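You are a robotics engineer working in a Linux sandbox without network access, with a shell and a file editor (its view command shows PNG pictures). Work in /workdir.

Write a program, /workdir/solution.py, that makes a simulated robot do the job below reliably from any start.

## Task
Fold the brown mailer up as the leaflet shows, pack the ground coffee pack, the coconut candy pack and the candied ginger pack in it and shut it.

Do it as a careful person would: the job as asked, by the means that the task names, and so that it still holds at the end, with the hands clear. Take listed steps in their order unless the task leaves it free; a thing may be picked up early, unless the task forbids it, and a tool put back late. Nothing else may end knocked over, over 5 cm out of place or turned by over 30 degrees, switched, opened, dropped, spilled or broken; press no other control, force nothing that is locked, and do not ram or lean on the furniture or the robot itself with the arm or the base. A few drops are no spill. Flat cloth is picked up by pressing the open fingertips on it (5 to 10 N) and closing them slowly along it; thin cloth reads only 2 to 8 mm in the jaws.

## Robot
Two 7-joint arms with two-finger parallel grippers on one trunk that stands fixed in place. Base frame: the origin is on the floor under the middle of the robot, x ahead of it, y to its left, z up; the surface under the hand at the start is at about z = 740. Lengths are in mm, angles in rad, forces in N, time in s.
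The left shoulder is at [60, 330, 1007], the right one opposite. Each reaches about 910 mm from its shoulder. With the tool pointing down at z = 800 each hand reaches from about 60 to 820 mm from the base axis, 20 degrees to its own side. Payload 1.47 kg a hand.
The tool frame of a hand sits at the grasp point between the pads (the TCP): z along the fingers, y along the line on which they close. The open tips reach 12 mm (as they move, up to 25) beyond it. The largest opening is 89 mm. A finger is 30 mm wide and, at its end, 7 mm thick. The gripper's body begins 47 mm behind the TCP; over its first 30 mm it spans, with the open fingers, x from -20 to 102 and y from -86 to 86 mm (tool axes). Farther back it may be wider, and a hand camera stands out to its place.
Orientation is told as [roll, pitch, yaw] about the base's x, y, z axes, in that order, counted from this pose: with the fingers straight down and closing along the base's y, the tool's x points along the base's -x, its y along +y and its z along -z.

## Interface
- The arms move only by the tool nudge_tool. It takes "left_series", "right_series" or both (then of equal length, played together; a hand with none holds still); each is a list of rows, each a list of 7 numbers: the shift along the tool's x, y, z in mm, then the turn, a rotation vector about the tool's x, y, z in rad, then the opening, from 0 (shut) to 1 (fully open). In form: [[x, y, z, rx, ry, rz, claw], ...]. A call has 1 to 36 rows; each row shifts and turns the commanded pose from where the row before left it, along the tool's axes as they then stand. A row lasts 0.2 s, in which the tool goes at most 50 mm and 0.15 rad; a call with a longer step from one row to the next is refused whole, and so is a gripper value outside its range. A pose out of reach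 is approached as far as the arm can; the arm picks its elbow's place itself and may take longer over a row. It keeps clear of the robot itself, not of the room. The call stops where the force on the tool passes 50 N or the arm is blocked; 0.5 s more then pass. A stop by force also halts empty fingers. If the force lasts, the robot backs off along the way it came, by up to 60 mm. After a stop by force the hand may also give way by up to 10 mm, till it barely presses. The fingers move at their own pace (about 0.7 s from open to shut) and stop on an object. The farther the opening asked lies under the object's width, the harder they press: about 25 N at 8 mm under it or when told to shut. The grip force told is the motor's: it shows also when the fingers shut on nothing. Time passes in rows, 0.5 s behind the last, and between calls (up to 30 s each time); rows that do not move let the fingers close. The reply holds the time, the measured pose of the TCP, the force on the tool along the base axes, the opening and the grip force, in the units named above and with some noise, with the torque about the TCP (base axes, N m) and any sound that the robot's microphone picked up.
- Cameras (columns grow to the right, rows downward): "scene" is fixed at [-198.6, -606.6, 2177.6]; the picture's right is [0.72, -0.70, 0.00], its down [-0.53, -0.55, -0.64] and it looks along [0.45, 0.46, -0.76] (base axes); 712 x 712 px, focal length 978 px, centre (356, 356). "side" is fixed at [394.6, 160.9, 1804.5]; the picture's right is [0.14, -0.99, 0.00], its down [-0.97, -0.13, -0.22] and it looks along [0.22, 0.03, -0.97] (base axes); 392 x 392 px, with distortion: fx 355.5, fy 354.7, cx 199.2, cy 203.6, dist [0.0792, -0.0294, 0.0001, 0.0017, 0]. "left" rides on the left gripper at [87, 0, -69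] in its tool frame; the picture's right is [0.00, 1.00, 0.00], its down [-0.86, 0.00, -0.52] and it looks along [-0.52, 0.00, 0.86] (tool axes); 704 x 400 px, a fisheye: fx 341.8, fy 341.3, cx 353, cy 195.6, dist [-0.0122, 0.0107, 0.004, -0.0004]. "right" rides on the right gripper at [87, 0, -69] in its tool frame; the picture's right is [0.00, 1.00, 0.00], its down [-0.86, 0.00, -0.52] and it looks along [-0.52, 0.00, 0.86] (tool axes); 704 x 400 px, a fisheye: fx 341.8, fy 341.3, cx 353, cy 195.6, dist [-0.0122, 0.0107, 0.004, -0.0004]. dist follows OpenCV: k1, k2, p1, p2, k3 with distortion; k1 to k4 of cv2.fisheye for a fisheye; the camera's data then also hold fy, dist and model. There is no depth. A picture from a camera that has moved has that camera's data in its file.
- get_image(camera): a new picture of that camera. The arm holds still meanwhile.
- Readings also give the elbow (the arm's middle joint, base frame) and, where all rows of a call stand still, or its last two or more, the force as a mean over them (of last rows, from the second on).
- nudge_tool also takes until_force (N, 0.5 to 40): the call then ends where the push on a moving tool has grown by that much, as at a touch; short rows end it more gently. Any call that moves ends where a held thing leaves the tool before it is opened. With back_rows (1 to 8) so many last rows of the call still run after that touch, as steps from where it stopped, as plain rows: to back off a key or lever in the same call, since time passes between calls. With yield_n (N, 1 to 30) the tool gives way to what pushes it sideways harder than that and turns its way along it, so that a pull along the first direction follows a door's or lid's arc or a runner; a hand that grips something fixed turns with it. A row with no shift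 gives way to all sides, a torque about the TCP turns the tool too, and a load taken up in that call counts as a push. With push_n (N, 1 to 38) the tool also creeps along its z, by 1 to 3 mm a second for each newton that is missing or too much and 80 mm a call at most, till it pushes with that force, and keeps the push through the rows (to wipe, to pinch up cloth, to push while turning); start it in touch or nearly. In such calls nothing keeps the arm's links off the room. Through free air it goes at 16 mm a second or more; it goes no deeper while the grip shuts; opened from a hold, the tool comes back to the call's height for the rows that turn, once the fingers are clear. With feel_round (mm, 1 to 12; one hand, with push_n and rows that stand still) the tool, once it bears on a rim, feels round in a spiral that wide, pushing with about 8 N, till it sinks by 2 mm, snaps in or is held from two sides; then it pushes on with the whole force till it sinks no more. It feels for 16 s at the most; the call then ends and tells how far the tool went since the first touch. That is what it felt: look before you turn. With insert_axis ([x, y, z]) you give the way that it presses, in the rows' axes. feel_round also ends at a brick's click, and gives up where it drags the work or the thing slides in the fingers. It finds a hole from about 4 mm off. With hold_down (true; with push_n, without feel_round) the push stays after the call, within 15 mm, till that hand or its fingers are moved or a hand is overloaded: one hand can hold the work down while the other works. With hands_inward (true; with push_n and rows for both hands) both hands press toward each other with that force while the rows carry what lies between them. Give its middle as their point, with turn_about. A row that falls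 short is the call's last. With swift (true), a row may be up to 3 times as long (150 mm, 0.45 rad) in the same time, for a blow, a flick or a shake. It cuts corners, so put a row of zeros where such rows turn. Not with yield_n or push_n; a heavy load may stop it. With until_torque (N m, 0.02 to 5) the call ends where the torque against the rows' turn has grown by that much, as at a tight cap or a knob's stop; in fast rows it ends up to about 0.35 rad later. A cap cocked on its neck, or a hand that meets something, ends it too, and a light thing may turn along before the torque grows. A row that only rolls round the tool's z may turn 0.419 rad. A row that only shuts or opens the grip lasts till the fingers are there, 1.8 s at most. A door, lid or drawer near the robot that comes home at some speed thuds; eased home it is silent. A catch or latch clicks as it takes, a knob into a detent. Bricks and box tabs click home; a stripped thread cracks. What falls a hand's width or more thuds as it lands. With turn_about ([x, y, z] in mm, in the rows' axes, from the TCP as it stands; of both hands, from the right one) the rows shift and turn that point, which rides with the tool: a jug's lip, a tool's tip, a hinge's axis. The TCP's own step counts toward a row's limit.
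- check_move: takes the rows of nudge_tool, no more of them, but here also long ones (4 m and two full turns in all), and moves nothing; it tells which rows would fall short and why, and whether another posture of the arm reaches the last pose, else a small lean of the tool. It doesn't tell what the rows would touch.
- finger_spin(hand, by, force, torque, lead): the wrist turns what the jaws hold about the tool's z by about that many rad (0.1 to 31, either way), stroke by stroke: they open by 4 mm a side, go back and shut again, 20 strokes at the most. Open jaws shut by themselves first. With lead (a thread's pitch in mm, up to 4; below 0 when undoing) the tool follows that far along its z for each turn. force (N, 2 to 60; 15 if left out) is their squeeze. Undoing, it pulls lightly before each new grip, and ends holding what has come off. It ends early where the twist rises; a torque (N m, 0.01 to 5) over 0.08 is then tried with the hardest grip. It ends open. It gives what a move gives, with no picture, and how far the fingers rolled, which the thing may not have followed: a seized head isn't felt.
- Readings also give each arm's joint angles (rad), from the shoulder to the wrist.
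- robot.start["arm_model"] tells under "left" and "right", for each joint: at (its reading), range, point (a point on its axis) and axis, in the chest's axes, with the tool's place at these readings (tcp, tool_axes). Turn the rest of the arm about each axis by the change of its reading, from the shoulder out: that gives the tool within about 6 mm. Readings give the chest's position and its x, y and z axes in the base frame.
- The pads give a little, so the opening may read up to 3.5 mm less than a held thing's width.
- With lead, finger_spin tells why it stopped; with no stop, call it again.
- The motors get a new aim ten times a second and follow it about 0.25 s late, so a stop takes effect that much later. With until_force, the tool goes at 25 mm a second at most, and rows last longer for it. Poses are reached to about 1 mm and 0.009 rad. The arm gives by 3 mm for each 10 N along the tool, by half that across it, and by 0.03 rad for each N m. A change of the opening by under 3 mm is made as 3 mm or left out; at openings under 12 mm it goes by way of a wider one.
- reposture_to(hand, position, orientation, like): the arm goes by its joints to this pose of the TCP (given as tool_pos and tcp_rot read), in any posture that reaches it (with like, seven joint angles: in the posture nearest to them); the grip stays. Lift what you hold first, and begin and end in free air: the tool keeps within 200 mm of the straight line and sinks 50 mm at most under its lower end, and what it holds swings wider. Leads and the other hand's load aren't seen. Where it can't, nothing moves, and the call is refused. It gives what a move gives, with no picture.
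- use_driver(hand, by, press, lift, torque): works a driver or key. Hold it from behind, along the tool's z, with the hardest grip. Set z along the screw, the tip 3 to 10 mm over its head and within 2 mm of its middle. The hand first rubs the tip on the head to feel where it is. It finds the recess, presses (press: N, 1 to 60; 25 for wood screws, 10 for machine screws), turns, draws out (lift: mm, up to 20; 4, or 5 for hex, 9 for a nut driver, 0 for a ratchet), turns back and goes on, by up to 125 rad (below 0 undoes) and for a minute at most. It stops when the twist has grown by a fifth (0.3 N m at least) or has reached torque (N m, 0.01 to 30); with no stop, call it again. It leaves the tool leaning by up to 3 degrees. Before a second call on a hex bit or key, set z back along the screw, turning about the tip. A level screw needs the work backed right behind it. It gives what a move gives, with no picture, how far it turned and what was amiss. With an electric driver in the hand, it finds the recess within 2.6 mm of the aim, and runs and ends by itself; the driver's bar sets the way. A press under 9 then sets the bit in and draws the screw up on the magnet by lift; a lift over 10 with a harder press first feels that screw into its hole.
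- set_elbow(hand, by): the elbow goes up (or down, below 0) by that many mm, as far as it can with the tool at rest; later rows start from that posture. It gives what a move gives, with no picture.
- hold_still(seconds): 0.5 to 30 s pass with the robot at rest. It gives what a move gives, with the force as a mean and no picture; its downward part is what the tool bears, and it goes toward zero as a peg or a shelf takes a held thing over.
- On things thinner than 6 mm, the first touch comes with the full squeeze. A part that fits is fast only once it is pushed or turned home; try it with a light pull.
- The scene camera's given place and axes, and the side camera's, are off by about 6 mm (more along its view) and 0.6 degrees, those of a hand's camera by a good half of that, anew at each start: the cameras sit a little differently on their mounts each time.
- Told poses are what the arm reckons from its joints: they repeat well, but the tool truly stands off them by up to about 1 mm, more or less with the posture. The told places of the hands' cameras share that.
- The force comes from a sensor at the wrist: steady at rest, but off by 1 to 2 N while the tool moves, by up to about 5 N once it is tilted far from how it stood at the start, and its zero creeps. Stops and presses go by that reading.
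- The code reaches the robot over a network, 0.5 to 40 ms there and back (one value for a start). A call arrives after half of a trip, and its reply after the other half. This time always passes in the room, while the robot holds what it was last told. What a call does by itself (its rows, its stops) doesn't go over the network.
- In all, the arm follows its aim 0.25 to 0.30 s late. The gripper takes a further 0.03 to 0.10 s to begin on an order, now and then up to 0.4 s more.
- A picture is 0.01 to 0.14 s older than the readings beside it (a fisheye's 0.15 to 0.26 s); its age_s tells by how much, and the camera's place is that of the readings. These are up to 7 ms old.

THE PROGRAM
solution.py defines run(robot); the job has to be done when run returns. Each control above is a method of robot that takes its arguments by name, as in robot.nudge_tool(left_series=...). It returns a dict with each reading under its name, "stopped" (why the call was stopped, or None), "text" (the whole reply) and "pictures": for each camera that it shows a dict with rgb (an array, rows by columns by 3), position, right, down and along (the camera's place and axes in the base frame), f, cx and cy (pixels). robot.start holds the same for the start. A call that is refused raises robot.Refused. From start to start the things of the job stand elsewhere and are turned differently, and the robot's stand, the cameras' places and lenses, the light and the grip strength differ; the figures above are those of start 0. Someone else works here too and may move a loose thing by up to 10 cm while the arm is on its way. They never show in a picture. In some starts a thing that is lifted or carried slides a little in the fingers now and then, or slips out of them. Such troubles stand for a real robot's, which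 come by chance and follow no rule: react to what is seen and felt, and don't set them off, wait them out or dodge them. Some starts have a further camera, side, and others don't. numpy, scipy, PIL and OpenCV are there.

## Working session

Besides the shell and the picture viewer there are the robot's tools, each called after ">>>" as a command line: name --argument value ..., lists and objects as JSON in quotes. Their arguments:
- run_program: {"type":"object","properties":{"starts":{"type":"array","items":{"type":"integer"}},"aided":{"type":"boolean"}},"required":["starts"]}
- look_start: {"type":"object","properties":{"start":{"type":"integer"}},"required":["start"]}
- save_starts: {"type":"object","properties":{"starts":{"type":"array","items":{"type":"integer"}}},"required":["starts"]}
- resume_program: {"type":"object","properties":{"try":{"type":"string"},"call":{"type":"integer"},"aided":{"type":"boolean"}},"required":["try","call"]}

Start 0 reads:
t: 0.0
left_tool_pos: [454.1, 269.7, 1063.0]
left_tcp_rot: [0.002, 0.0, -0.002]
left_wrist_force: [0.0, 0.0, 0.0]
left_torque: [0.0, 0.0, 0.0]
left_gripper_width: 88.9
left_grip_force: 0.0
left_joint angles: [1.185, -0.447, -0.834, 2.033, -0.33, 1.429, -2.691]
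left_elbow: [61.0, 433.0, 1286.0]
right_tool_pos: [433.4, -161.9, 1004.5]
right_tcp_rot: [0.0, 0.0, 0.0]
right_wrist_force: [0.0, 0.0, 0.0]
right_torque: [0.0, 0.0, 0.0]
right_gripper_width: 88.9
right_grip_force: 0.0
right_joint angles: [1.449, -0.382, -0.899, 2.159, -0.314, 1.244, -2.452]
right_elbow: [90.9, -414.0, 1291.0]
chest position: [-0.0, -0.0, 1007.1]
chest axes: [[1.0, -0.0002, 0.0], [0.0002, 1.0, 0.0], [0.0, 0.0, 1.0]]
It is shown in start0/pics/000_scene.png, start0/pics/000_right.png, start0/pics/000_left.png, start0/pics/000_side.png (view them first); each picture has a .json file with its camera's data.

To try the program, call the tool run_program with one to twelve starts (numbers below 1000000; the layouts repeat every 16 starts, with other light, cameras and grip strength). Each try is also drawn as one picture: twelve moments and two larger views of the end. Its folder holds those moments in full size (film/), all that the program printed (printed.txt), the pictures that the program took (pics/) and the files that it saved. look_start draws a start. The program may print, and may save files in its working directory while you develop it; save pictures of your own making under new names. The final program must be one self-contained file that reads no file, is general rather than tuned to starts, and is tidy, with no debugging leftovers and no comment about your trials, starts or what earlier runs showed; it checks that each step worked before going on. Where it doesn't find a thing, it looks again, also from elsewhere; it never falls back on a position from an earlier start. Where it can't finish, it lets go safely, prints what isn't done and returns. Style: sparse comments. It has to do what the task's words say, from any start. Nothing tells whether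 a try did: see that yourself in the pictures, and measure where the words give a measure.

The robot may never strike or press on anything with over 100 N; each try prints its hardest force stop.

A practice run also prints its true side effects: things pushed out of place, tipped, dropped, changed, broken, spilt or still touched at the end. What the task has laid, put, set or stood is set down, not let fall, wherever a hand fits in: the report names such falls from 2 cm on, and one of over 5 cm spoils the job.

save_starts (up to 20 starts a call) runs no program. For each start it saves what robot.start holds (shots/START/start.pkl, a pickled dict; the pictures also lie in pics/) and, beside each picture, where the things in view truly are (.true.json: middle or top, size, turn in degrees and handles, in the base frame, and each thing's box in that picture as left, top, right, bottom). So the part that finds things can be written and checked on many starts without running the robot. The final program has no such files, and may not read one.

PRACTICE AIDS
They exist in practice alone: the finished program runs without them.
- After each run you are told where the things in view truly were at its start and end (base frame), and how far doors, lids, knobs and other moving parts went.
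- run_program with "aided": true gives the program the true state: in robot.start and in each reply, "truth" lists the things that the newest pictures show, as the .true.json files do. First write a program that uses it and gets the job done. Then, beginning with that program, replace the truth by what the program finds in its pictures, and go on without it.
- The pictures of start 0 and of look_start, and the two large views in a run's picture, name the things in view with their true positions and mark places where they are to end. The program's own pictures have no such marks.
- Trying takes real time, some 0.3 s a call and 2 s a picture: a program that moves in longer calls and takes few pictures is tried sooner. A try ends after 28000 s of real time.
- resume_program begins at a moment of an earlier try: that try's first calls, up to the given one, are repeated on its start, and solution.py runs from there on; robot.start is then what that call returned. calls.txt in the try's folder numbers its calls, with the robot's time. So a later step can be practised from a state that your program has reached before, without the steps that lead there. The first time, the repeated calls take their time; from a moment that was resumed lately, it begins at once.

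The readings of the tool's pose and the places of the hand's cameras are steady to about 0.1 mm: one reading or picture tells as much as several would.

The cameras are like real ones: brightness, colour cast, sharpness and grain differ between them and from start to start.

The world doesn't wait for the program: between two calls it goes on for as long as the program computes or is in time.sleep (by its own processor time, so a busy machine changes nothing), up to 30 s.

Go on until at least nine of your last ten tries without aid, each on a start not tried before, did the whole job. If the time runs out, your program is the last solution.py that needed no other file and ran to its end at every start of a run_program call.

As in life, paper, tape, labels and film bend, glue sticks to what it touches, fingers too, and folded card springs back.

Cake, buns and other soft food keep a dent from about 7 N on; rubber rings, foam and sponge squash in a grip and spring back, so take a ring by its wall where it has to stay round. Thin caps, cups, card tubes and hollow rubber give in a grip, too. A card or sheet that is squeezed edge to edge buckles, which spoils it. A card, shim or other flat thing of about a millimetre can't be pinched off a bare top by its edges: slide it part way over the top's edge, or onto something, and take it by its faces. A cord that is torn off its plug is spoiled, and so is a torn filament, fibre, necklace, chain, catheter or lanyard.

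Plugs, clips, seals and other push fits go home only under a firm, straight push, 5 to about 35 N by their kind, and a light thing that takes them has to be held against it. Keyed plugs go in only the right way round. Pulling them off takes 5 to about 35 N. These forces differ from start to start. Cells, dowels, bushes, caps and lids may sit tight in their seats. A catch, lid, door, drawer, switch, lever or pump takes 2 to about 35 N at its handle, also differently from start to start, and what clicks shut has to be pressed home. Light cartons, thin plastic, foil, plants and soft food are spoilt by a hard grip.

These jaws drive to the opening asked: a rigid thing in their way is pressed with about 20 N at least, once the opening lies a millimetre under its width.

```bash
cd /workdir; ls -laR . | head -50; nproc; free -g; python3 -V; for f in start0/pics/*.json; do echo $f; cat $f; echo; done
```

```text
.:
total 16
drwxr-xr-x  4 agent agent 4096 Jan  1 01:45 .
drwxr-xr-x 22 root  root  4096 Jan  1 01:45 ..
drwxr-xr-x  2 agent agent 4096 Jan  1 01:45 pics
drwxr-xr-x  3 agent agent 4096 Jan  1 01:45 start0

./pics:
total 8
drwxr-xr-x 2 agent agent 4096 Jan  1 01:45 .
drwxr-xr-x 4 agent agent 4096 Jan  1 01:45 ..

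./start0:
total 12
drwxr-xr-x 3 agent agent 4096 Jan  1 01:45 .
drwxr-xr-x 4 agent agent 4096 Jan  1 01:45 ..
drwxr-xr-x 2 agent agent 4096 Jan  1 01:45 pics

./start0/pics:
total 1708
drwxr-xr-x 2 agent agent   4096 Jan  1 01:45 .
drwxr-xr-x 3 agent agent   4096 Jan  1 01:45 ..
-rw-r--r-- 1 agent agent    269 Jan  1  1970 000_left.json
-rw-r--r-- 1 agent agent 382000 Jan  1  1970 000_left.png
-rw-r--r-- 1 agent agent    267 Jan  1  1970 000_right.json
-rw-r--r-- 1 agent agent 438337 Jan  1  1970 000_right.png
-rw-r--r-- 1 agent agent    196 Jan  1  1970 000_scene.json
-rw-r--r-- 1 agent agent 671095 Jan  1  1970 000_scene.png
-rw-r--r-- 1 agent agent    273 Jan  1  1970 000_side.json
-rw-r--r-- 1 agent agent 224111 Jan  1  1970 000_side.png
2
               total        used        free      shared  buff/cache   available
Mem:               3           0           3           0           0           3
Swap:              0           0           0
Python 3.13.15
start0/pics/000_left.json
{"position": [367.7, 269.9, 1132.8], "right": [0.0008, 1.0, 0.0015], "down": [0.8564, -0.0015, 0.5164], "along": [0.5164, 0.0008, -0.8564], "f": 341.8, "cx": 353.0, "cy": 195.6, "fy": 341.3, "dist": [-0.0122, 0.0107, 0.004, -0.0004], "model": "fisheye", "age_s": 0.183}
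start0/pics/000_right.json
{"position": [346.5, -162.5, 1073.6], "right": [-0.001, 1.0, -0.0], "down": [0.8555, 0.0008, 0.5178], "along": [0.5179, 0.0005, -0.8555], "f": 341.8, "cx": 353.0, "cy": 195.6, "fy": 341.3, "dist": [-0.0122, 0.0107, 0.004, -0.0004], "model": "fisheye", "age_s": 0.195}
start0/pics/000_scene.json
{"position": [-198.6, -606.6, 2177.6], "right": [0.7171, -0.6969, 0.0], "down": [-0.5331, -0.5485, -0.6442], "along": [0.449, 0.462, -0.7649], "f": 978.1, "cx": 356.0, "cy": 356.0, "age_s": 0.118}
start0/pics/000_side.json
{"position": [394.6, 160.9, 1804.5], "right": [0.1377, -0.9905, 0.0], "down": [-0.9652, -0.1342, -0.2243], "along": [0.2221, 0.0309, -0.9745], "f": 355.5, "cx": 199.2, "cy": 203.6, "fy": 354.7, "dist": [0.0792, -0.0294, 0.0001, 0.0017, 0], "model": "radial", "age_s": 0.08}
```

View /workdir/start0/pics/000_scene.png

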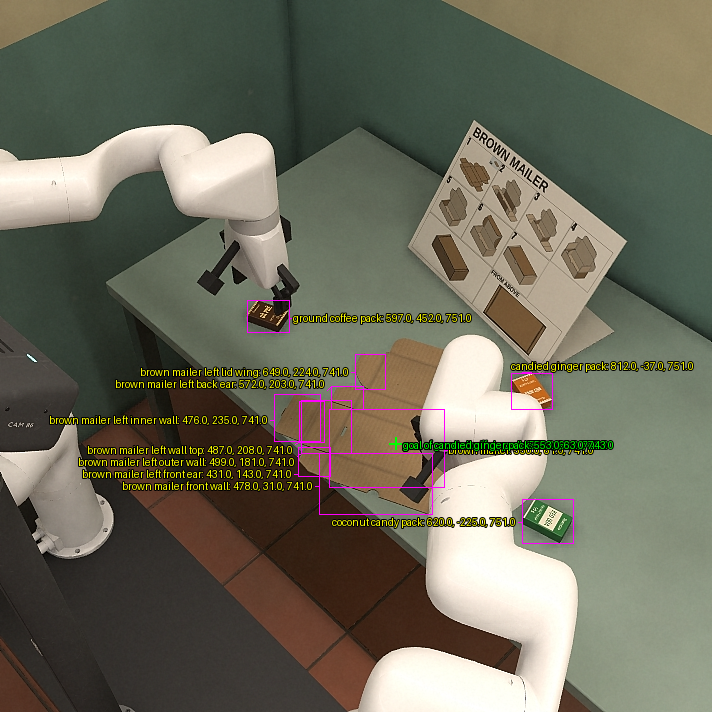

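View /workdir/start0/pics/000_right.png

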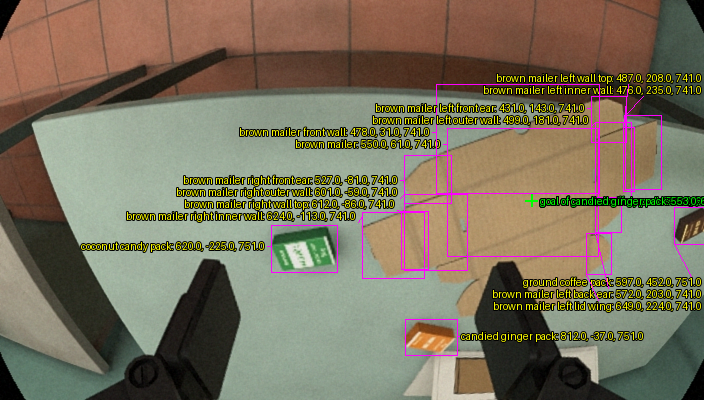

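View /workdir/start0/pics/000_left.png

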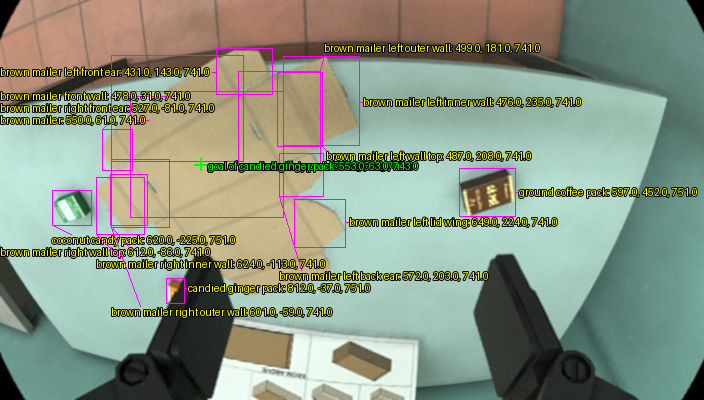

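View /workdir/start0/pics/000_side.png

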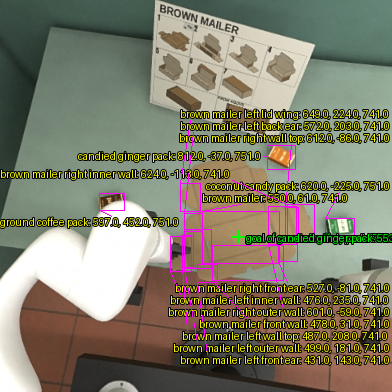

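>>> save_starts --starts '[0,1,2,3,4,5,6,7,8,9,10,11,12,13,14,15]'

```text
shots/0: start.pkl, pics/000_scene.true.json, pics/000_right.true.json, pics/000_left.true.json, pics/000_side.true.json
shots/1: start.pkl, pics/000_scene.true.json, pics/000_right.true.json, pics/000_left.true.json, pics/000_side.true.json
shots/2: start.pkl, pics/000_scene.true.json, pics/000_right.true.json, pics/000_left.true.json, pics/000_side.true.json
shots/3: start.pkl, pics/000_scene.true.json, pics/000_right.true.json, pics/000_left.true.json, pics/000_side.true.json
shots/4: start.pkl, pics/000_scene.true.json, pics/000_right.true.json, pics/000_left.true.json, pics/000_side.true.json
shots/5: start.pkl, pics/000_scene.true.json, pics/000_right.true.json, pics/000_left.true.json, pics/000_side.true.json
shots/6: start.pkl, pics/000_scene.true.json, pics/000_right.true.json, pics/000_left.true.json, pics/000_side.true.json
shots/7: start.pkl, pics/000_scene.true.json, pics/000_right.true.json, pics/000_left.true.json, pics/000_side.true.json
shots/8: start.pkl, pics/000_scene.true.json, pics/000_right.true.json, pics/000_left.true.json, pics/000_side.true.json
shots/9: start.pkl, pics/000_scene.true.json, pics/000_right.true.json, pics/000_left.true.json, pics/000_side.true.json
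shots/10: start.pkl, pics/000_scene.true.json, pics/000_right.true.json, pics/000_left.true.json, pics/000_side.true.json
shots/11: start.pkl, pics/000_scene.true.json, pics/000_right.true.json, pics/000_left.true.json, pics/000_side.true.json
shots/12: start.pkl, pics/000_scene.true.json, pics/000_right.true.json, pics/000_left.true.json, pics/000_side.true.json
shots/13: start.pkl, pics/000_scene.true.json, pics/000_right.true.json, pics/000_left.true.json, pics/000_side.true.json
shots/14: start.pkl, pics/000_scene.true.json, pics/000_right.true.json, pics/000_left.true.json, pics/000_side.true.json
shots/15: start.pkl, pics/000_scene.true.json, pics/000_right.true.json, pics/000_left.true.json, pics/000_side.true.json
```

```bash
cd /workdir; ls shots/0 shots/0/pics; cat shots/0/pics/000_scene.true.json; echo; cat shots/0/pics/000_side.true.json; python3 -c "
import pickle
d=pickle.load(open('shots/0/start.pkl','rb'))
for k,v in d.items():
    if k=='pictures':
        for c,p in v.items(): print(c,{a:(b if a!='rgb' else b.shape) for a,b in p.items()})
    else: print(k,v)
"
```

```text
shots/0:
pics
start.pkl

shots/0/pics:
000_left.json
000_left.png
000_left.true.json
000_right.json
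000_right.png
000_right.true.json
000_scene.json
000_scene.png
000_scene.true.json
000_side.json
000_side.png
000_side.true.json
{"time_s": 0.0, "things": [{"name": "brown mailer", "centre": [550.0, 61.0, 741.0], "size": [206.0, 103.0, 3.0], "yaw": -67.0, "tilt": 0, "foot_top_z": [740.0, 743.0], "box": [329, 409, 444, 487]}, {"name": "ground coffee pack", "centre": [597.0, 452.0, 751.0], "size": [44.0, 70.0, 22.0], "yaw": 20.0, "tilt": 0, "foot_top_z": [740.0, 762.0], "box": [247, 300, 289, 332]}, {"name": "brown mailer inside", "top": [553.0, 63.0, 743.0], "size": [162.0, 76.0], "yaw": -67.0}, {"name": "coconut candy pack", "centre": [620.0, -225.0, 751.0], "size": [44.0, 70.0, 22.0], "yaw": -167.0, "tilt": 0, "foot_top_z": [740.0, 762.0], "box": [522, 499, 573, 543]}, {"name": "candied ginger pack", "centre": [812.0, -37.0, 751.0], "size": [44.0, 70.0, 22.0], "yaw": 159.0, "tilt": 0, "foot_top_z": [740.0, 762.0], "box": [511, 373, 552, 409]}, {"name": "brown mailer right front ear", "centre": [527.0, -81.0, 741.0], "handles": [[537.0, -96.0, 741.0]], "moves": "turns", "axis": [-0.92, -0.39, 0.0], "pivot": [516.0, -62.0, 741.0], "now": -0.0, "shut_open": [90.0, 0.0]}, {"name": "brown mailer left inner wall", "centre": [476.0, 235.0, 741.0], "handles": [[469.0, 252.0, 741.0]], "moves": "turns", "axis": [0.92, 0.39, 0.0], "pivot": [486.0, 211.0, 741.0], "now": 0.0, "shut_open": [90.0, 0.0], "box": [274, 394, 320, 441]}, {"name": "brown mailer right wall top", "centre": [612.0, -86.0, 741.0], "moves": "turns", "axis": [-0.92, -0.39, 0.0], "pivot": [611.0, -83.0, 741.0], "now": 0.0, "shut_open": [90.0, 0.0]}, {"name": "brown mailer right inner wall", "centre": [624.0, -113.0, 741.0], "handles": [[631.0, -130.0, 741.0]], "moves": "turns", "axis": [-0.92, -0.39, 0.0], "pivot":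 [614.0, -89.0, 741.0], "now": 0.0, "shut_open": [90.0, 0.0]}, {"name": "brown mailer right outer wall", "centre": [601.0, -59.0, 741.0], "moves": "turns", "axis": [-0.92, -0.39, 0.0], "pivot": [590.0, -34.0, 741.0], "now": -0.0, "shut_open": [90.0, 0.0]}, {"name": "brown mailer front wall", "centre": [478.0, 31.0, 741.0], "moves": "turns", "axis": [-0.39, 0.92, 0.0], "pivot": [502.0, 41.0, 741.0], "now": 0.0, "shut_open": [90.0, 0.0], "box": [319, 453, 432, 514]}, {"name": "brown mailer left wall top", "centre": [487.0, 208.0, 741.0], "moves": "turns", "axis": [0.92, 0.39, 0.0], "pivot": [489.0, 205.0, 741.0], "now": -0.0, "shut_open": [90.0, 0.0], "box": [299, 401, 324, 442]}, {"name": "brown mailer left outer wall", "centre": [499.0, 181.0, 741.0], "moves": "turns", "axis": [0.92, 0.39, 0.0], "pivot": [509.0, 156.0, 741.0], "now": -0.0, "shut_open": [90.0, 0.0], "box": [301, 400, 351, 453]}, {"name": "brown mailer left front ear", "centre": [431.0, 143.0, 741.0], "handles": [[428.0, 161.0, 741.0]], "moves": "turns", "axis": [0.92, 0.39, 0.0], "pivot": [438.0, 122.0, 741.0], "now": -0.0, "shut_open": [90.0, 0.0], "box": [298, 447, 330, 476]}, {"name": "brown mailer left back ear", "centre": [572.0, 203.0, 741.0], "handles": [[562.0, 218.0, 741.0]], "moves": "turns", "axis": [0.92, 0.39, 0.0], "pivot": [583.0, 184.0, 741.0], "now": 0.0, "shut_open": [90.0, 0.0], "box": [331, 386, 363, 409]}, {"name": "brown mailer left lid wing", "centre": [649.0, 224.0, 741.0], "handles": [[652.0, 244.0, 741.0]], "moves": "turns", "axis": [0.92, 0.39, 0.0], "pivot": [654.0, 206.0, 741.0], "now": 0.0, "shut_open": [90.0, 0.0], "box": [355, 354, 385, 389]}]}
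{"time_s": 0.0, "things": [{"name": "brown mailer", "centre": [550.0, 61.0, 741.0], "size": [206.0, 103.0, 3.0], "yaw": -67.0, "tilt": 0, "foot_top_z": [740.0, 743.0], "box": [202, 211, 279, 263]}, {"name": "ground coffee pack", "centre": [597.0, 452.0, 751.0], "size": [44.0, 70.0, 22.0], "yaw": 20.0, "tilt": 0, "foot_top_z": [740.0, 762.0], "box": [99, 193, 124, 210]}, {"name": "brown mailer inside", "top": [553.0, 63.0, 743.0], "size": [162.0, 76.0], "yaw": -67.0}, {"name": "coconut candy pack", "centre": [620.0, -225.0, 751.0], "size": [44.0, 70.0, 22.0], "yaw": -167.0, "tilt": 0, "foot_top_z": [740.0, 762.0], "box": [325, 218, 354, 235]}, {"name": "candied ginger pack", "centre": [812.0, -37.0, 751.0], "size": [44.0, 70.0, 22.0], "yaw": 159.0, "tilt": 0, "foot_top_z": [740.0, 762.0], "box": [267, 145, 295, 169]}, {"name": "brown mailer right front ear", "centre": [527.0, -81.0, 741.0], "handles": [[537.0, -96.0, 741.0]], "moves": "turns", "axis": [-0.92, -0.39, 0.0], "pivot": [516.0, -62.0, 741.0], "now": -0.0, "shut_open": [90.0, 0.0], "box": [278, 241, 297, 261]}, {"name": "brown mailer left inner wall", "centre": [476.0, 235.0, 741.0], "handles": [[469.0, 252.0, 741.0]], "moves": "turns", "axis": [0.92, 0.39, 0.0], "pivot": [486.0, 211.0, 741.0], "now": 0.0, "shut_open": [90.0, 0.0], "box": [170, 236, 191, 271]}, {"name": "brown mailer right wall top", "centre": [612.0, -86.0, 741.0], "moves": "turns", "axis": [-0.92, -0.39, 0.0], "pivot": [611.0, -83.0, 741.0], "now": 0.0, "shut_open": [90.0, 0.0], "box": [285, 207, 298, 239]}, {"name": "brown mailer right inner wall", "centre": [624.0, -113.0, 741.0], "handles": [[631.0, -130.0, 741.0]], "moves": "turns", "axis": [-0.92, -0.39, 0.0], "pivot": [614.0, -89.0, 741.0], "now": 0.0, "shut_open": [90.0, 0.0], "box": [287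, 204, 314, 238]}, {"name": "brown mailer right outer wall", "centre": [601.0, -59.0, 741.0], "moves": "turns", "axis": [-0.92, -0.39, 0.0], "pivot": [590.0, -34.0, 741.0], "now": -0.0, "shut_open": [90.0, 0.0], "box": [268, 206, 296, 244]}, {"name": "brown mailer front wall", "centre": [478.0, 31.0, 741.0], "moves": "turns", "axis": [-0.39, 0.92, 0.0], "pivot": [502.0, 41.0, 741.0], "now": 0.0, "shut_open": [90.0, 0.0], "box": [212, 245, 283, 280]}, {"name": "brown mailer left wall top", "centre": [487.0, 208.0, 741.0], "moves": "turns", "axis": [0.92, 0.39, 0.0], "pivot": [489.0, 205.0, 741.0], "now": -0.0, "shut_open": [90.0, 0.0], "box": [182, 235, 193, 267]}, {"name": "brown mailer left outer wall", "centre": [499.0, 181.0, 741.0], "moves": "turns", "axis": [0.92, 0.39, 0.0], "pivot": [509.0, 156.0, 741.0], "now": -0.0, "shut_open": [90.0, 0.0], "box": [184, 229, 211, 268]}, {"name": "brown mailer left front ear", "centre": [431.0, 143.0, 741.0], "handles": [[428.0, 161.0, 741.0]], "moves": "turns", "axis": [0.92, 0.39, 0.0], "pivot": [438.0, 122.0, 741.0], "now": -0.0, "shut_open": [90.0, 0.0], "box": [197, 264, 217, 282]}, {"name": "brown mailer left back ear", "centre": [572.0, 203.0, 741.0], "handles": [[562.0, 218.0, 741.0]], "moves": "turns", "axis": [0.92, 0.39, 0.0], "pivot": [583.0, 184.0, 741.0], "now": 0.0, "shut_open": [90.0, 0.0], "box": [184, 213, 202, 231]}, {"name": "brown mailer left lid wing", "centre": [649.0, 224.0, 741.0], "handles": [[652.0, 244.0, 741.0]], "moves": "turns", "axis": [0.92, 0.39, 0.0], "pivot": [654.0, 206.0, 741.0], "now": 0.0, "shut_open": [90.0, 0.0], "box": [180, 183, 200, 211]}]}stopped None
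text t: 0.0
left_tool_pos: [454.1, 269.7, 1063.0]
left_tcp_rot: [0.002, 0.0, -0.002]
left_wrist_force: [0.0, 0.0, 0.0]
left_torque: [0.0, 0.0, 0.0]
left_gripper_width: 88.9
left_grip_force: 0.0
left_joint angles: [1.185, -0.447, -0.834, 2.033, -0.33, 1.429, -2.691]
left_elbow: [61.0, 433.0, 1286.0]
right_tool_pos: [433.4, -161.9, 1004.5]
right_tcp_rot: [0.0, 0.0, 0.0]
right_wrist_force: [0.0, 0.0, 0.0]
right_torque: [0.0, 0.0, 0.0]
right_gripper_width: 88.9
right_grip_force: 0.0
right_joint angles: [1.449, -0.382, -0.899, 2.159, -0.314, 1.244, -2.452]
right_elbow: [90.9, -414.0, 1291.0]
chest position: [-0.0, -0.0, 1007.1]
chest axes: [[1.0, -0.0002, 0.0], [0.0002, 1.0, 0.0], [0.0, 0.0, 1.0]]
t 0.0
left_tool_pos [454.1, 269.7, 1063.0]
left_tcp_rot [0.002, 0.0, -0.002]
left_wrist_force [0.0, 0.0, 0.0]
left_torque [0.0, 0.0, 0.0]
left_gripper_width 88.9
left_grip_force 0.0
left_joint angles [1.185, -0.447, -0.834, 2.033, -0.33, 1.429, -2.691]
left_elbow [61.0, 433.0, 1286.0]
right_tool_pos [433.4, -161.9, 1004.5]
right_tcp_rot [0.0, 0.0, 0.0]
right_wrist_force [0.0, 0.0, 0.0]
right_torque [0.0, 0.0, 0.0]
right_gripper_width 88.9
right_grip_force 0.0
right_joint angles [1.449, -0.382, -0.899, 2.159, -0.314, 1.244, -2.452]
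right_elbow [90.9, -414.0, 1291.0]
chest position [-0.0, -0.0, 1007.1]
chest axes [[1.0, -0.0002, 0.0], [0.0002, 1.0, 0.0], [0.0, 0.0, 1.0]]
scene {'position': array([-198.6, -606.6, 2177.6]), 'right': array([ 0.7171, -0.6969,  0.    ]), 'down': array([-0.5331, -0.5485, -0.6442]), 'along': array([ 0.449 ,  0.462 , -0.7649]), 'f': 978.1, 'cx': 356.0, 'cy': 356.0, 'age_s': 0.118, 'rgb': (712, 712, 3)}
right {'position': array([ 346.5, -162.5, 1073.6]), 'right': array([-0.001,  1.   , -0.   ]), 'down': array([8.555e-01, 8.000e-04, 5.178e-01]), 'along': array([ 5.179e-01,  5.000e-04, -8.555e-01]), 'f': 341.8, 'cx': 353.0, 'cy': 195.6, 'fy': 341.3, 'dist': array([-0.0122,  0.0107,  0.004 , -0.0004]), 'model': 'fisheye', 'age_s': 0.195, 'rgb': (400, 704, 3)}
left {'position': array([ 367.7,  269.9, 1132.8]), 'right': array([8.0e-04, 1.0e+00, 1.5e-03]), 'down': array([ 0.8564, -0.0015,  0.5164]), 'along': array([ 5.164e-01,  8.000e-04, -8.564e-01]), 'f': 341.8, 'cx': 353.0, 'cy': 195.6, 'fy': 341.3, 'dist': array([-0.0122,  0.0107,  0.004 , -0.0004]), 'model': 'fisheye', 'age_s': 0.183, 'rgb': (400, 704, 3)}
side {'position': array([ 394.6,  160.9, 1804.5]), 'right': array([ 0.1377, -0.9905,  0.    ]), 'down': array([-0.9652, -0.1342, -0.2243]), 'along': array([ 0.2221,  0.0309, -0.9745]), 'f': 355.5, 'cx': 199.2, 'cy': 203.6, 'fy': 354.7, 'dist': array([ 0.0792, -0.0294,  0.0001,  0.0017,  0.    ]), 'model': 'radial', 'age_s': 0.08, 'rgb': (392, 392, 3)}
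arm_model {'left': {'at': [1.18578, -0.44698, -0.83479, 2.03348, -0.33022, 1.42855, -2.69077], 'range': [[-3.05433, 3.05433], [-2.02458, 2.05949], [-3.05433, 3.05433], [-0.05236, 3.15905], [-3.05433, 3.05433], [-1.65806, 3.10669], [-3.05433, 3.05433]], 'point': [[60.0, 330.0, 0.0], [60.0, 330.0, 0.0], [12.4, 447.4, 264.2], [60.4, 432.5, 279.4], [385.8, 302.7, 303.1], [385.8, 302.7, 303.1], [454.2, 269.6, 206.0]], 'axis': [[0.0, 0.0, -1.0], [0.9268, 0.3756, 0.0], [0.1624, -0.4006, -0.9017], [0.3711, 0.8716, -0.3204], [-0.8906, 0.4317, 0.1428], [0.4363, 0.8998, 0.0006], [0.0007, -0.001, 1.0]], 'slides': [False, False, False, False, False, False, False], 'tcp': [454.0, 269.8, 56.2], 'tool_axes': [[-1.0, 0.0007, 0.0007], [0.0007, 1.0, 0.001], [-0.0007, 0.001, -1.0]]}, 'right': {'at': [1.44862, -0.38293, -0.89832, 2.15845, -0.31468, 1.24425, -2.45149], 'range': [[-3.05433, 3.05433], [-2.02458, 2.05949], [-3.05433, 3.05433], [-0.05236, 3.15905], [-3.05433, 3.05433], [-1.65806, 3.10669], [-3.05433, 3.05433]], 'point': [[60.0, -330.0, 0.0], [60.0, -330.0, 0.0], [46.7, -438.7, 271.8], [91.1, -413.6, 284.0], [374.6, -210.2, 244.1], [374.6, -210.2, 244.1], [433.3, -161.9, 147.1]], 'axis': [[0.0, 0.0, 1.0], [-0.9925, 0.1219, 0.0], [-0.0455, -0.3709, 0.9276], [-0.5298, 0.7962, 0.2923], [0.7301, 0.6035, -0.3205], [-0.6373, 0.7706, -0.0009], [0.0009, -0.0005, -1.0]], 'slides': [False, False, False, False, False, False, False], 'tcp': [433.4, -161.9, -2.7], 'tool_axes': [[-1.0, -0.001, -0.0009], [-0.001, 1.0, -0.0005], [0.0009, -0.0005, -1.0]]}}
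```

```bash
cd /workdir; python3 -c "
import json,glob,pickle
for s in range(16):
    T={}
    for f in glob.glob(f'shots/{s}/pics/*.true.json'):
        for t in json.load(open(f))['things']: T[t['name']]=t
    d=pickle.load(open(f'shots/{s}/start.pkl','rb'))
    print(s, list(d['pictures']), d['left_tool_pos'], d['right_tool_pos'], d['chest position'])
    for n,t in T.items():
        if 'size' in t: print('    ',n,t.get('centre',t.get('top')),t['size'],t['yaw'])
    print('    ',[n.replace('brown mailer ','') for n,t in T.items() if 'size' not in t])
"
python3 -c "
from PIL import Image
W=Image.new('RGB',(4*500,4*500))
for s in range(16):
    W.paste(Image.open(f'shots/{s}/pics/000_scene.png').resize((500,500)),((s%4)*500,(s//4)*500))
W.save('pics/all_scene.png')
"
```

```text
0 ['scene', 'right', 'left', 'side'] [454.1, 269.7, 1063.0] [433.4, -161.9, 1004.5] [-0.0, -0.0, 1007.1]
     brown mailer [550.0, 61.0, 741.0] [206.0, 103.0, 3.0] -67.0
     ground coffee pack [597.0, 452.0, 751.0] [44.0, 70.0, 22.0] 20.0
     brown mailer inside [553.0, 63.0, 743.0] [162.0, 76.0] -67.0
     coconut candy pack [620.0, -225.0, 751.0] [44.0, 70.0, 22.0] -167.0
     candied ginger pack [812.0, -37.0, 751.0] [44.0, 70.0, 22.0] 159.0
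     ['right front ear', 'left inner wall', 'right wall top', 'right inner wall', 'right outer wall', 'front wall', 'left wall top', 'left outer wall', 'left front ear', 'left back ear', 'left lid wing']
1 ['scene', 'right', 'left', 'side'] [499.0, 191.2, 993.1] [385.7, -256.9, 1081.2] [-0.1, 0.1, 1007.0]
     brown mailer [334.0, -13.0, 741.0] [206.0, 103.0, 3.0] -78.0
     ground coffee pack [422.0, 334.0, 751.0] [44.0, 70.0, 22.0] 89.0
     brown mailer inside [338.0, -12.0, 743.0] [162.0, 76.0] -78.0
     coconut candy pack [641.0, -224.0, 751.0] [44.0, 70.0, 22.0] 40.0
     candied ginger pack [380.0, -297.0, 751.0] [44.0, 70.0, 22.0] -35.0
     leaflet [768.0, 57.0, 873.0] [420.0, 193.0, 265.0] -89.0
     ['left lid wing', 'left back ear', 'tuck flap', 'lid', 'left wall top', 'left inner wall', 'left outer wall', 'back wall', 'right inner wall', 'right wall top']
2 ['scene', 'right', 'left', 'side'] [428.4, 174.6, 1036.9] [448.1, -670.3, 1004.3] [0.0, -0.1, 1006.9]
     brown mailer [614.0, 119.0, 741.0] [206.0, 103.0, 3.0] -80.0
     ground coffee pack [720.0, 360.0, 751.0] [44.0, 70.0, 22.0] 70.0
     brown mailer inside [618.0, 120.0, 743.0] [162.0, 76.0] -80.0
     coconut candy pack [668.0, -252.0, 751.0] [44.0, 70.0, 22.0] 176.0
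     candied ginger pack [650.0, -348.0, 751.0] [44.0, 70.0, 22.0] -26.0
     ['left front ear', 'front wall', 'left outer wall', 'left wall top', 'left inner wall', 'right front ear', 'left back ear', 'back wall', 'right outer wall', 'right wall top', 'right back ear']
3 ['scene', 'right', 'left', 'side'] [448.0, 116.5, 1026.1] [306.5, -645.6, 977.8] [0.0, -0.1, 1007.1]
     brown mailer [579.0, -25.0, 741.0] [206.0, 103.0, 3.0] -100.0
     ground coffee pack [772.0, 155.0, 751.0] [44.0, 70.0, 22.0] 94.0
     brown mailer inside [583.0, -25.0, 743.0] [162.0, 76.0] -100.0
     coconut candy pack [681.0, -295.0, 751.0] [44.0, 70.0, 22.0] 81.0
     candied ginger pack [760.0, -416.0, 751.0] [44.0, 70.0, 22.0] -57.0
     ['left front ear', 'front wall', 'left outer wall', 'left wall top', 'left inner wall', 'left back ear', 'right front ear', 'back wall', 'right outer wall', 'left lid wing', 'right wall top']
4 ['scene', 'right', 'left', 'side'] [463.7, 181.3, 982.4] [461.3, -224.2, 977.1] [0.1, 0.0, 1007.0]
     brown mailer [544.0, 13.0, 741.0] [206.0, 103.0, 3.0] -63.0
     ground coffee pack [581.0, 308.0, 751.0] [44.0, 70.0, 22.0] 102.0
     brown mailer inside [548.0, 14.0, 743.0] [162.0, 76.0] -63.0
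     coconut candy pack [591.0, -294.0, 751.0] [44.0, 70.0, 22.0] -63.0
     candied ginger pack [718.0, -229.0, 751.0] [44.0, 70.0, 22.0] -77.0
     ['left inner wall', 'left wall top', 'left outer wall', 'left back ear', 'left front ear', 'right front ear', 'left lid wing', 'right inner wall', 'right wall top', 'right outer wall', 'front wall']
5 ['scene', 'right', 'left', 'side'] [448.9, 257.2, 1028.3] [438.0, -150.1, 1013.6] [0.1, -0.2, 1007.1]
     brown mailer [612.0, 123.0, 741.0] [206.0, 103.0, 3.0] 13.0
     ground coffee pack [626.0, 475.0, 751.0] [44.0, 70.0, 22.0] -90.0
     brown mailer inside [611.0, 127.0, 743.0] [162.0, 76.0] 13.0
     coconut candy pack [710.0, -220.0, 751.0] [44.0, 70.0, 22.0] 70.0
     candied ginger pack [638.0, -69.0, 751.0] [44.0, 70.0, 22.0] -73.0
     ['left lid wing', 'left back ear', 'lid', 'tuck flap', 'back wall', 'left front ear', 'left outer wall', 'left wall top', 'left inner wall', 'right lid wing', 'front wall']
6 ['scene', 'right', 'left', 'side'] [448.4, 115.2, 987.0] [415.1, -205.2, 1044.9] [0.2, -0.1, 1007.1]
     brown mailer [685.0, -60.0, 741.0] [206.0, 103.0, 3.0] 104.0
     ground coffee pack [687.0, 341.0, 751.0] [44.0, 70.0, 22.0] 26.0
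     brown mailer inside [682.0, -61.0, 743.0] [162.0, 76.0] 104.0
     coconut candy pack [880.0, -351.0, 751.0] [44.0, 70.0, 22.0] -165.0
     candied ginger pack [668.0, -361.0, 751.0] [44.0, 70.0, 22.0] -4.0
     ['right lid wing', 'right back ear', 'right inner wall', 'right wall top', 'tuck flap', 'right outer wall', 'lid', 'left lid wing', 'back wall', 'right front ear', 'left back ear']
7 ['scene', 'right', 'left', 'side'] [615.7, 249.5, 984.5] [434.2, -160.4, 1059.7] [-0.1, -0.0, 1007.0]
     brown mailer [572.0, 72.0, 741.0] [206.0, 103.0, 3.0] -87.0
     ground coffee pack [580.0, 370.0, 751.0] [44.0, 70.0, 22.0] 35.0
     brown mailer inside [576.0, 72.0, 743.0] [162.0, 76.0] -87.0
     coconut candy pack [694.0, -144.0, 751.0] [44.0, 70.0, 22.0] -159.0
     candied ginger pack [524.0, -211.0, 751.0] [44.0, 70.0, 22.0] 161.0
     ['left inner wall', 'left wall top', 'left back ear', 'left outer wall', 'left lid wing', 'left front ear', 'back wall', 'lid', 'front wall', 'right front ear', 'tuck flap']
8 ['scene', 'right', 'left', 'side'] [460.0, 48.7, 1003.1] [365.0, -285.7, 1081.9] [0.1, 0.0, 1007.0]
     brown mailer [604.0, -128.0, 741.0] [206.0, 103.0, 3.0] -128.0
     ground coffee pack [624.0, 220.0, 751.0] [44.0, 70.0, 22.0] -49.0
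     brown mailer inside [607.0, -131.0, 743.0] [162.0, 76.0] -128.0
     coconut candy pack [612.0, -358.0, 751.0] [44.0, 70.0, 22.0] 166.0
     candied ginger pack [644.0, -491.0, 751.0] [44.0, 70.0, 22.0] -43.0
     ['front wall', 'left front ear', 'right front ear', 'left outer wall', 'left wall top', 'right inner wall', 'left inner wall', 'right wall top', 'right outer wall', 'back wall', 'left back ear']
9 ['scene', 'right', 'left', 'side'] [453.8, 89.5, 1031.3] [495.8, -252.3, 996.9] [0.2, -0.0, 1007.1]
     brown mailer [650.0, -45.0, 741.0] [206.0, 103.0, 3.0] 89.0
     ground coffee pack [547.0, 319.0, 751.0] [44.0, 70.0, 22.0] 15.0
     brown mailer inside [646.0, -45.0, 743.0] [162.0, 76.0] 89.0
     coconut candy pack [457.0, -234.0, 751.0] [44.0, 70.0, 22.0] -149.0
     candied ginger pack [655.0, -343.0, 751.0] [44.0, 70.0, 22.0] 124.0
     ['left lid wing', 'left back ear', 'right lid wing', 'left inner wall', 'left wall top', 'left outer wall', 'right back ear', 'tuck flap', 'lid', 'back wall', 'right outer wall']
10 ['scene', 'right', 'left', 'side'] [447.8, 116.7, 1021.4] [448.9, -209.8, 973.6] [-0.1, -0.1, 1007.0]
     brown mailer [675.0, 28.0, 741.0] [206.0, 103.0, 3.0] 63.0
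     ground coffee pack [558.0, 272.0, 751.0] [44.0, 70.0, 22.0] 116.0
     brown mailer inside [671.0, 30.0, 743.0] [162.0, 76.0] 63.0
     coconut candy pack [557.0, -300.0, 751.0] [44.0, 70.0, 22.0] 85.0
     candied ginger pack [822.0, -378.0, 751.0] [44.0, 70.0, 22.0] 47.0
     ['left inner wall', 'tuck flap', 'left wall top', 'lid', 'left back ear', 'left lid wing', 'left outer wall', 'right lid wing', 'back wall', 'left front ear', 'right back ear']
11 ['scene', 'right', 'left', 'side'] [417.2, 200.9, 1041.4] [460.4, -655.7, 1066.6] [0.2, -0.0, 1007.1]
     brown mailer [552.0, 119.0, 741.0] [206.0, 103.0, 3.0] -135.0
     ground coffee pack [494.0, 332.0, 751.0] [44.0, 70.0, 22.0] -118.0
     brown mailer inside [555.0, 116.0, 743.0] [162.0, 76.0] -135.0
     coconut candy pack [538.0, -194.0, 751.0] [44.0, 70.0, 22.0] 68.0
     candied ginger pack [682.0, -264.0, 751.0] [44.0, 70.0, 22.0] 18.0
     ['front wall', 'right front ear', 'left front ear', 'right outer wall', 'right wall top', 'right inner wall', 'left outer wall', 'back wall', 'right back ear', 'left wall top', 'left inner wall']
12 ['scene', 'right', 'left', 'side'] [528.5, 31.5, 1066.4] [384.7, -258.0, 1073.6] [0.1, -0.1, 1007.1]
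     brown mailer [518.0, -87.0, 741.0] [206.0, 103.0, 3.0] -87.0
     ground coffee pack [441.0, 233.0, 751.0] [44.0, 70.0, 22.0] 163.0
     brown mailer inside [522.0, -87.0, 743.0] [162.0, 76.0] -87.0
     coconut candy pack [475.0, -390.0, 751.0] [44.0, 70.0, 22.0] -26.0
     candied ginger pack [602.0, -340.0, 751.0] [44.0, 70.0, 22.0] 120.0
     ['left outer wall', 'left wall top', 'left back ear', 'left inner wall', 'left front ear', 'right front ear', 'back wall', 'left lid wing', 'front wall', 'right wall top', 'right inner wall']
13 ['scene', 'right', 'left', 'side'] [370.8, 125.7, 1071.3] [420.6, -192.5, 1056.1] [0.1, 0.2, 1007.0]
     brown mailer [582.0, 19.0, 741.0] [206.0, 103.0, 3.0] -101.0
     ground coffee pack [569.0, 350.0, 751.0] [44.0, 70.0, 22.0] 164.0
     brown mailer inside [586.0, 18.0, 743.0] [162.0, 76.0] -101.0
     coconut candy pack [636.0, -279.0, 751.0] [44.0, 70.0, 22.0] -58.0
     candied ginger pack [728.0, -189.0, 751.0] [44.0, 70.0, 22.0] 103.0
     ['right front ear', 'right inner wall', 'right wall top', 'right outer wall', 'left front ear', 'front wall', 'right back ear', 'left outer wall', 'left wall top', 'left inner wall', 'right lid wing']
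14 ['scene', 'right', 'left', 'side'] [380.4, 94.0, 1075.9] [442.8, -276.1, 996.1] [-0.1, -0.1, 1007.1]
     brown mailer [459.0, -26.0, 741.0] [206.0, 103.0, 3.0] -96.0
     ground coffee pack [480.0, 271.0, 751.0] [44.0, 70.0, 22.0] 76.0
     brown mailer inside [463.0, -27.0, 743.0] [162.0, 76.0] -96.0
     coconut candy pack [561.0, -276.0, 751.0] [44.0, 70.0, 22.0] -162.0
     candied ginger pack [761.0, -184.0, 751.0] [44.0, 70.0, 22.0] 12.0
     ['right inner wall', 'right wall top', 'right outer wall', 'right back ear', 'right front ear', 'right lid wing', 'left front ear', 'left outer wall', 'left wall top', 'front wall', 'left inner wall']
15 ['scene', 'right', 'left', 'side'] [427.2, 177.6, 1066.9] [574.6, -283.1, 996.7] [-0.0, 0.0, 1007.1]
     brown mailer [633.0, 36.0, 741.0] [206.0, 103.0, 3.0] 152.0
     ground coffee pack [574.0, 273.0, 751.0] [44.0, 70.0, 22.0] 92.0
     brown mailer inside [632.0, 33.0, 743.0] [162.0, 76.0] 152.0
     coconut candy pack [601.0, -257.0, 751.0] [44.0, 70.0, 22.0] 100.0
     candied ginger pack [483.0, -292.0, 751.0] [44.0, 70.0, 22.0] -99.0
     ['tuck flap', 'left lid wing', 'lid', 'right inner wall', 'right wall top', 'left back ear', 'right outer wall', 'right front ear', 'back wall', 'right lid wing', 'right back ear']
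```

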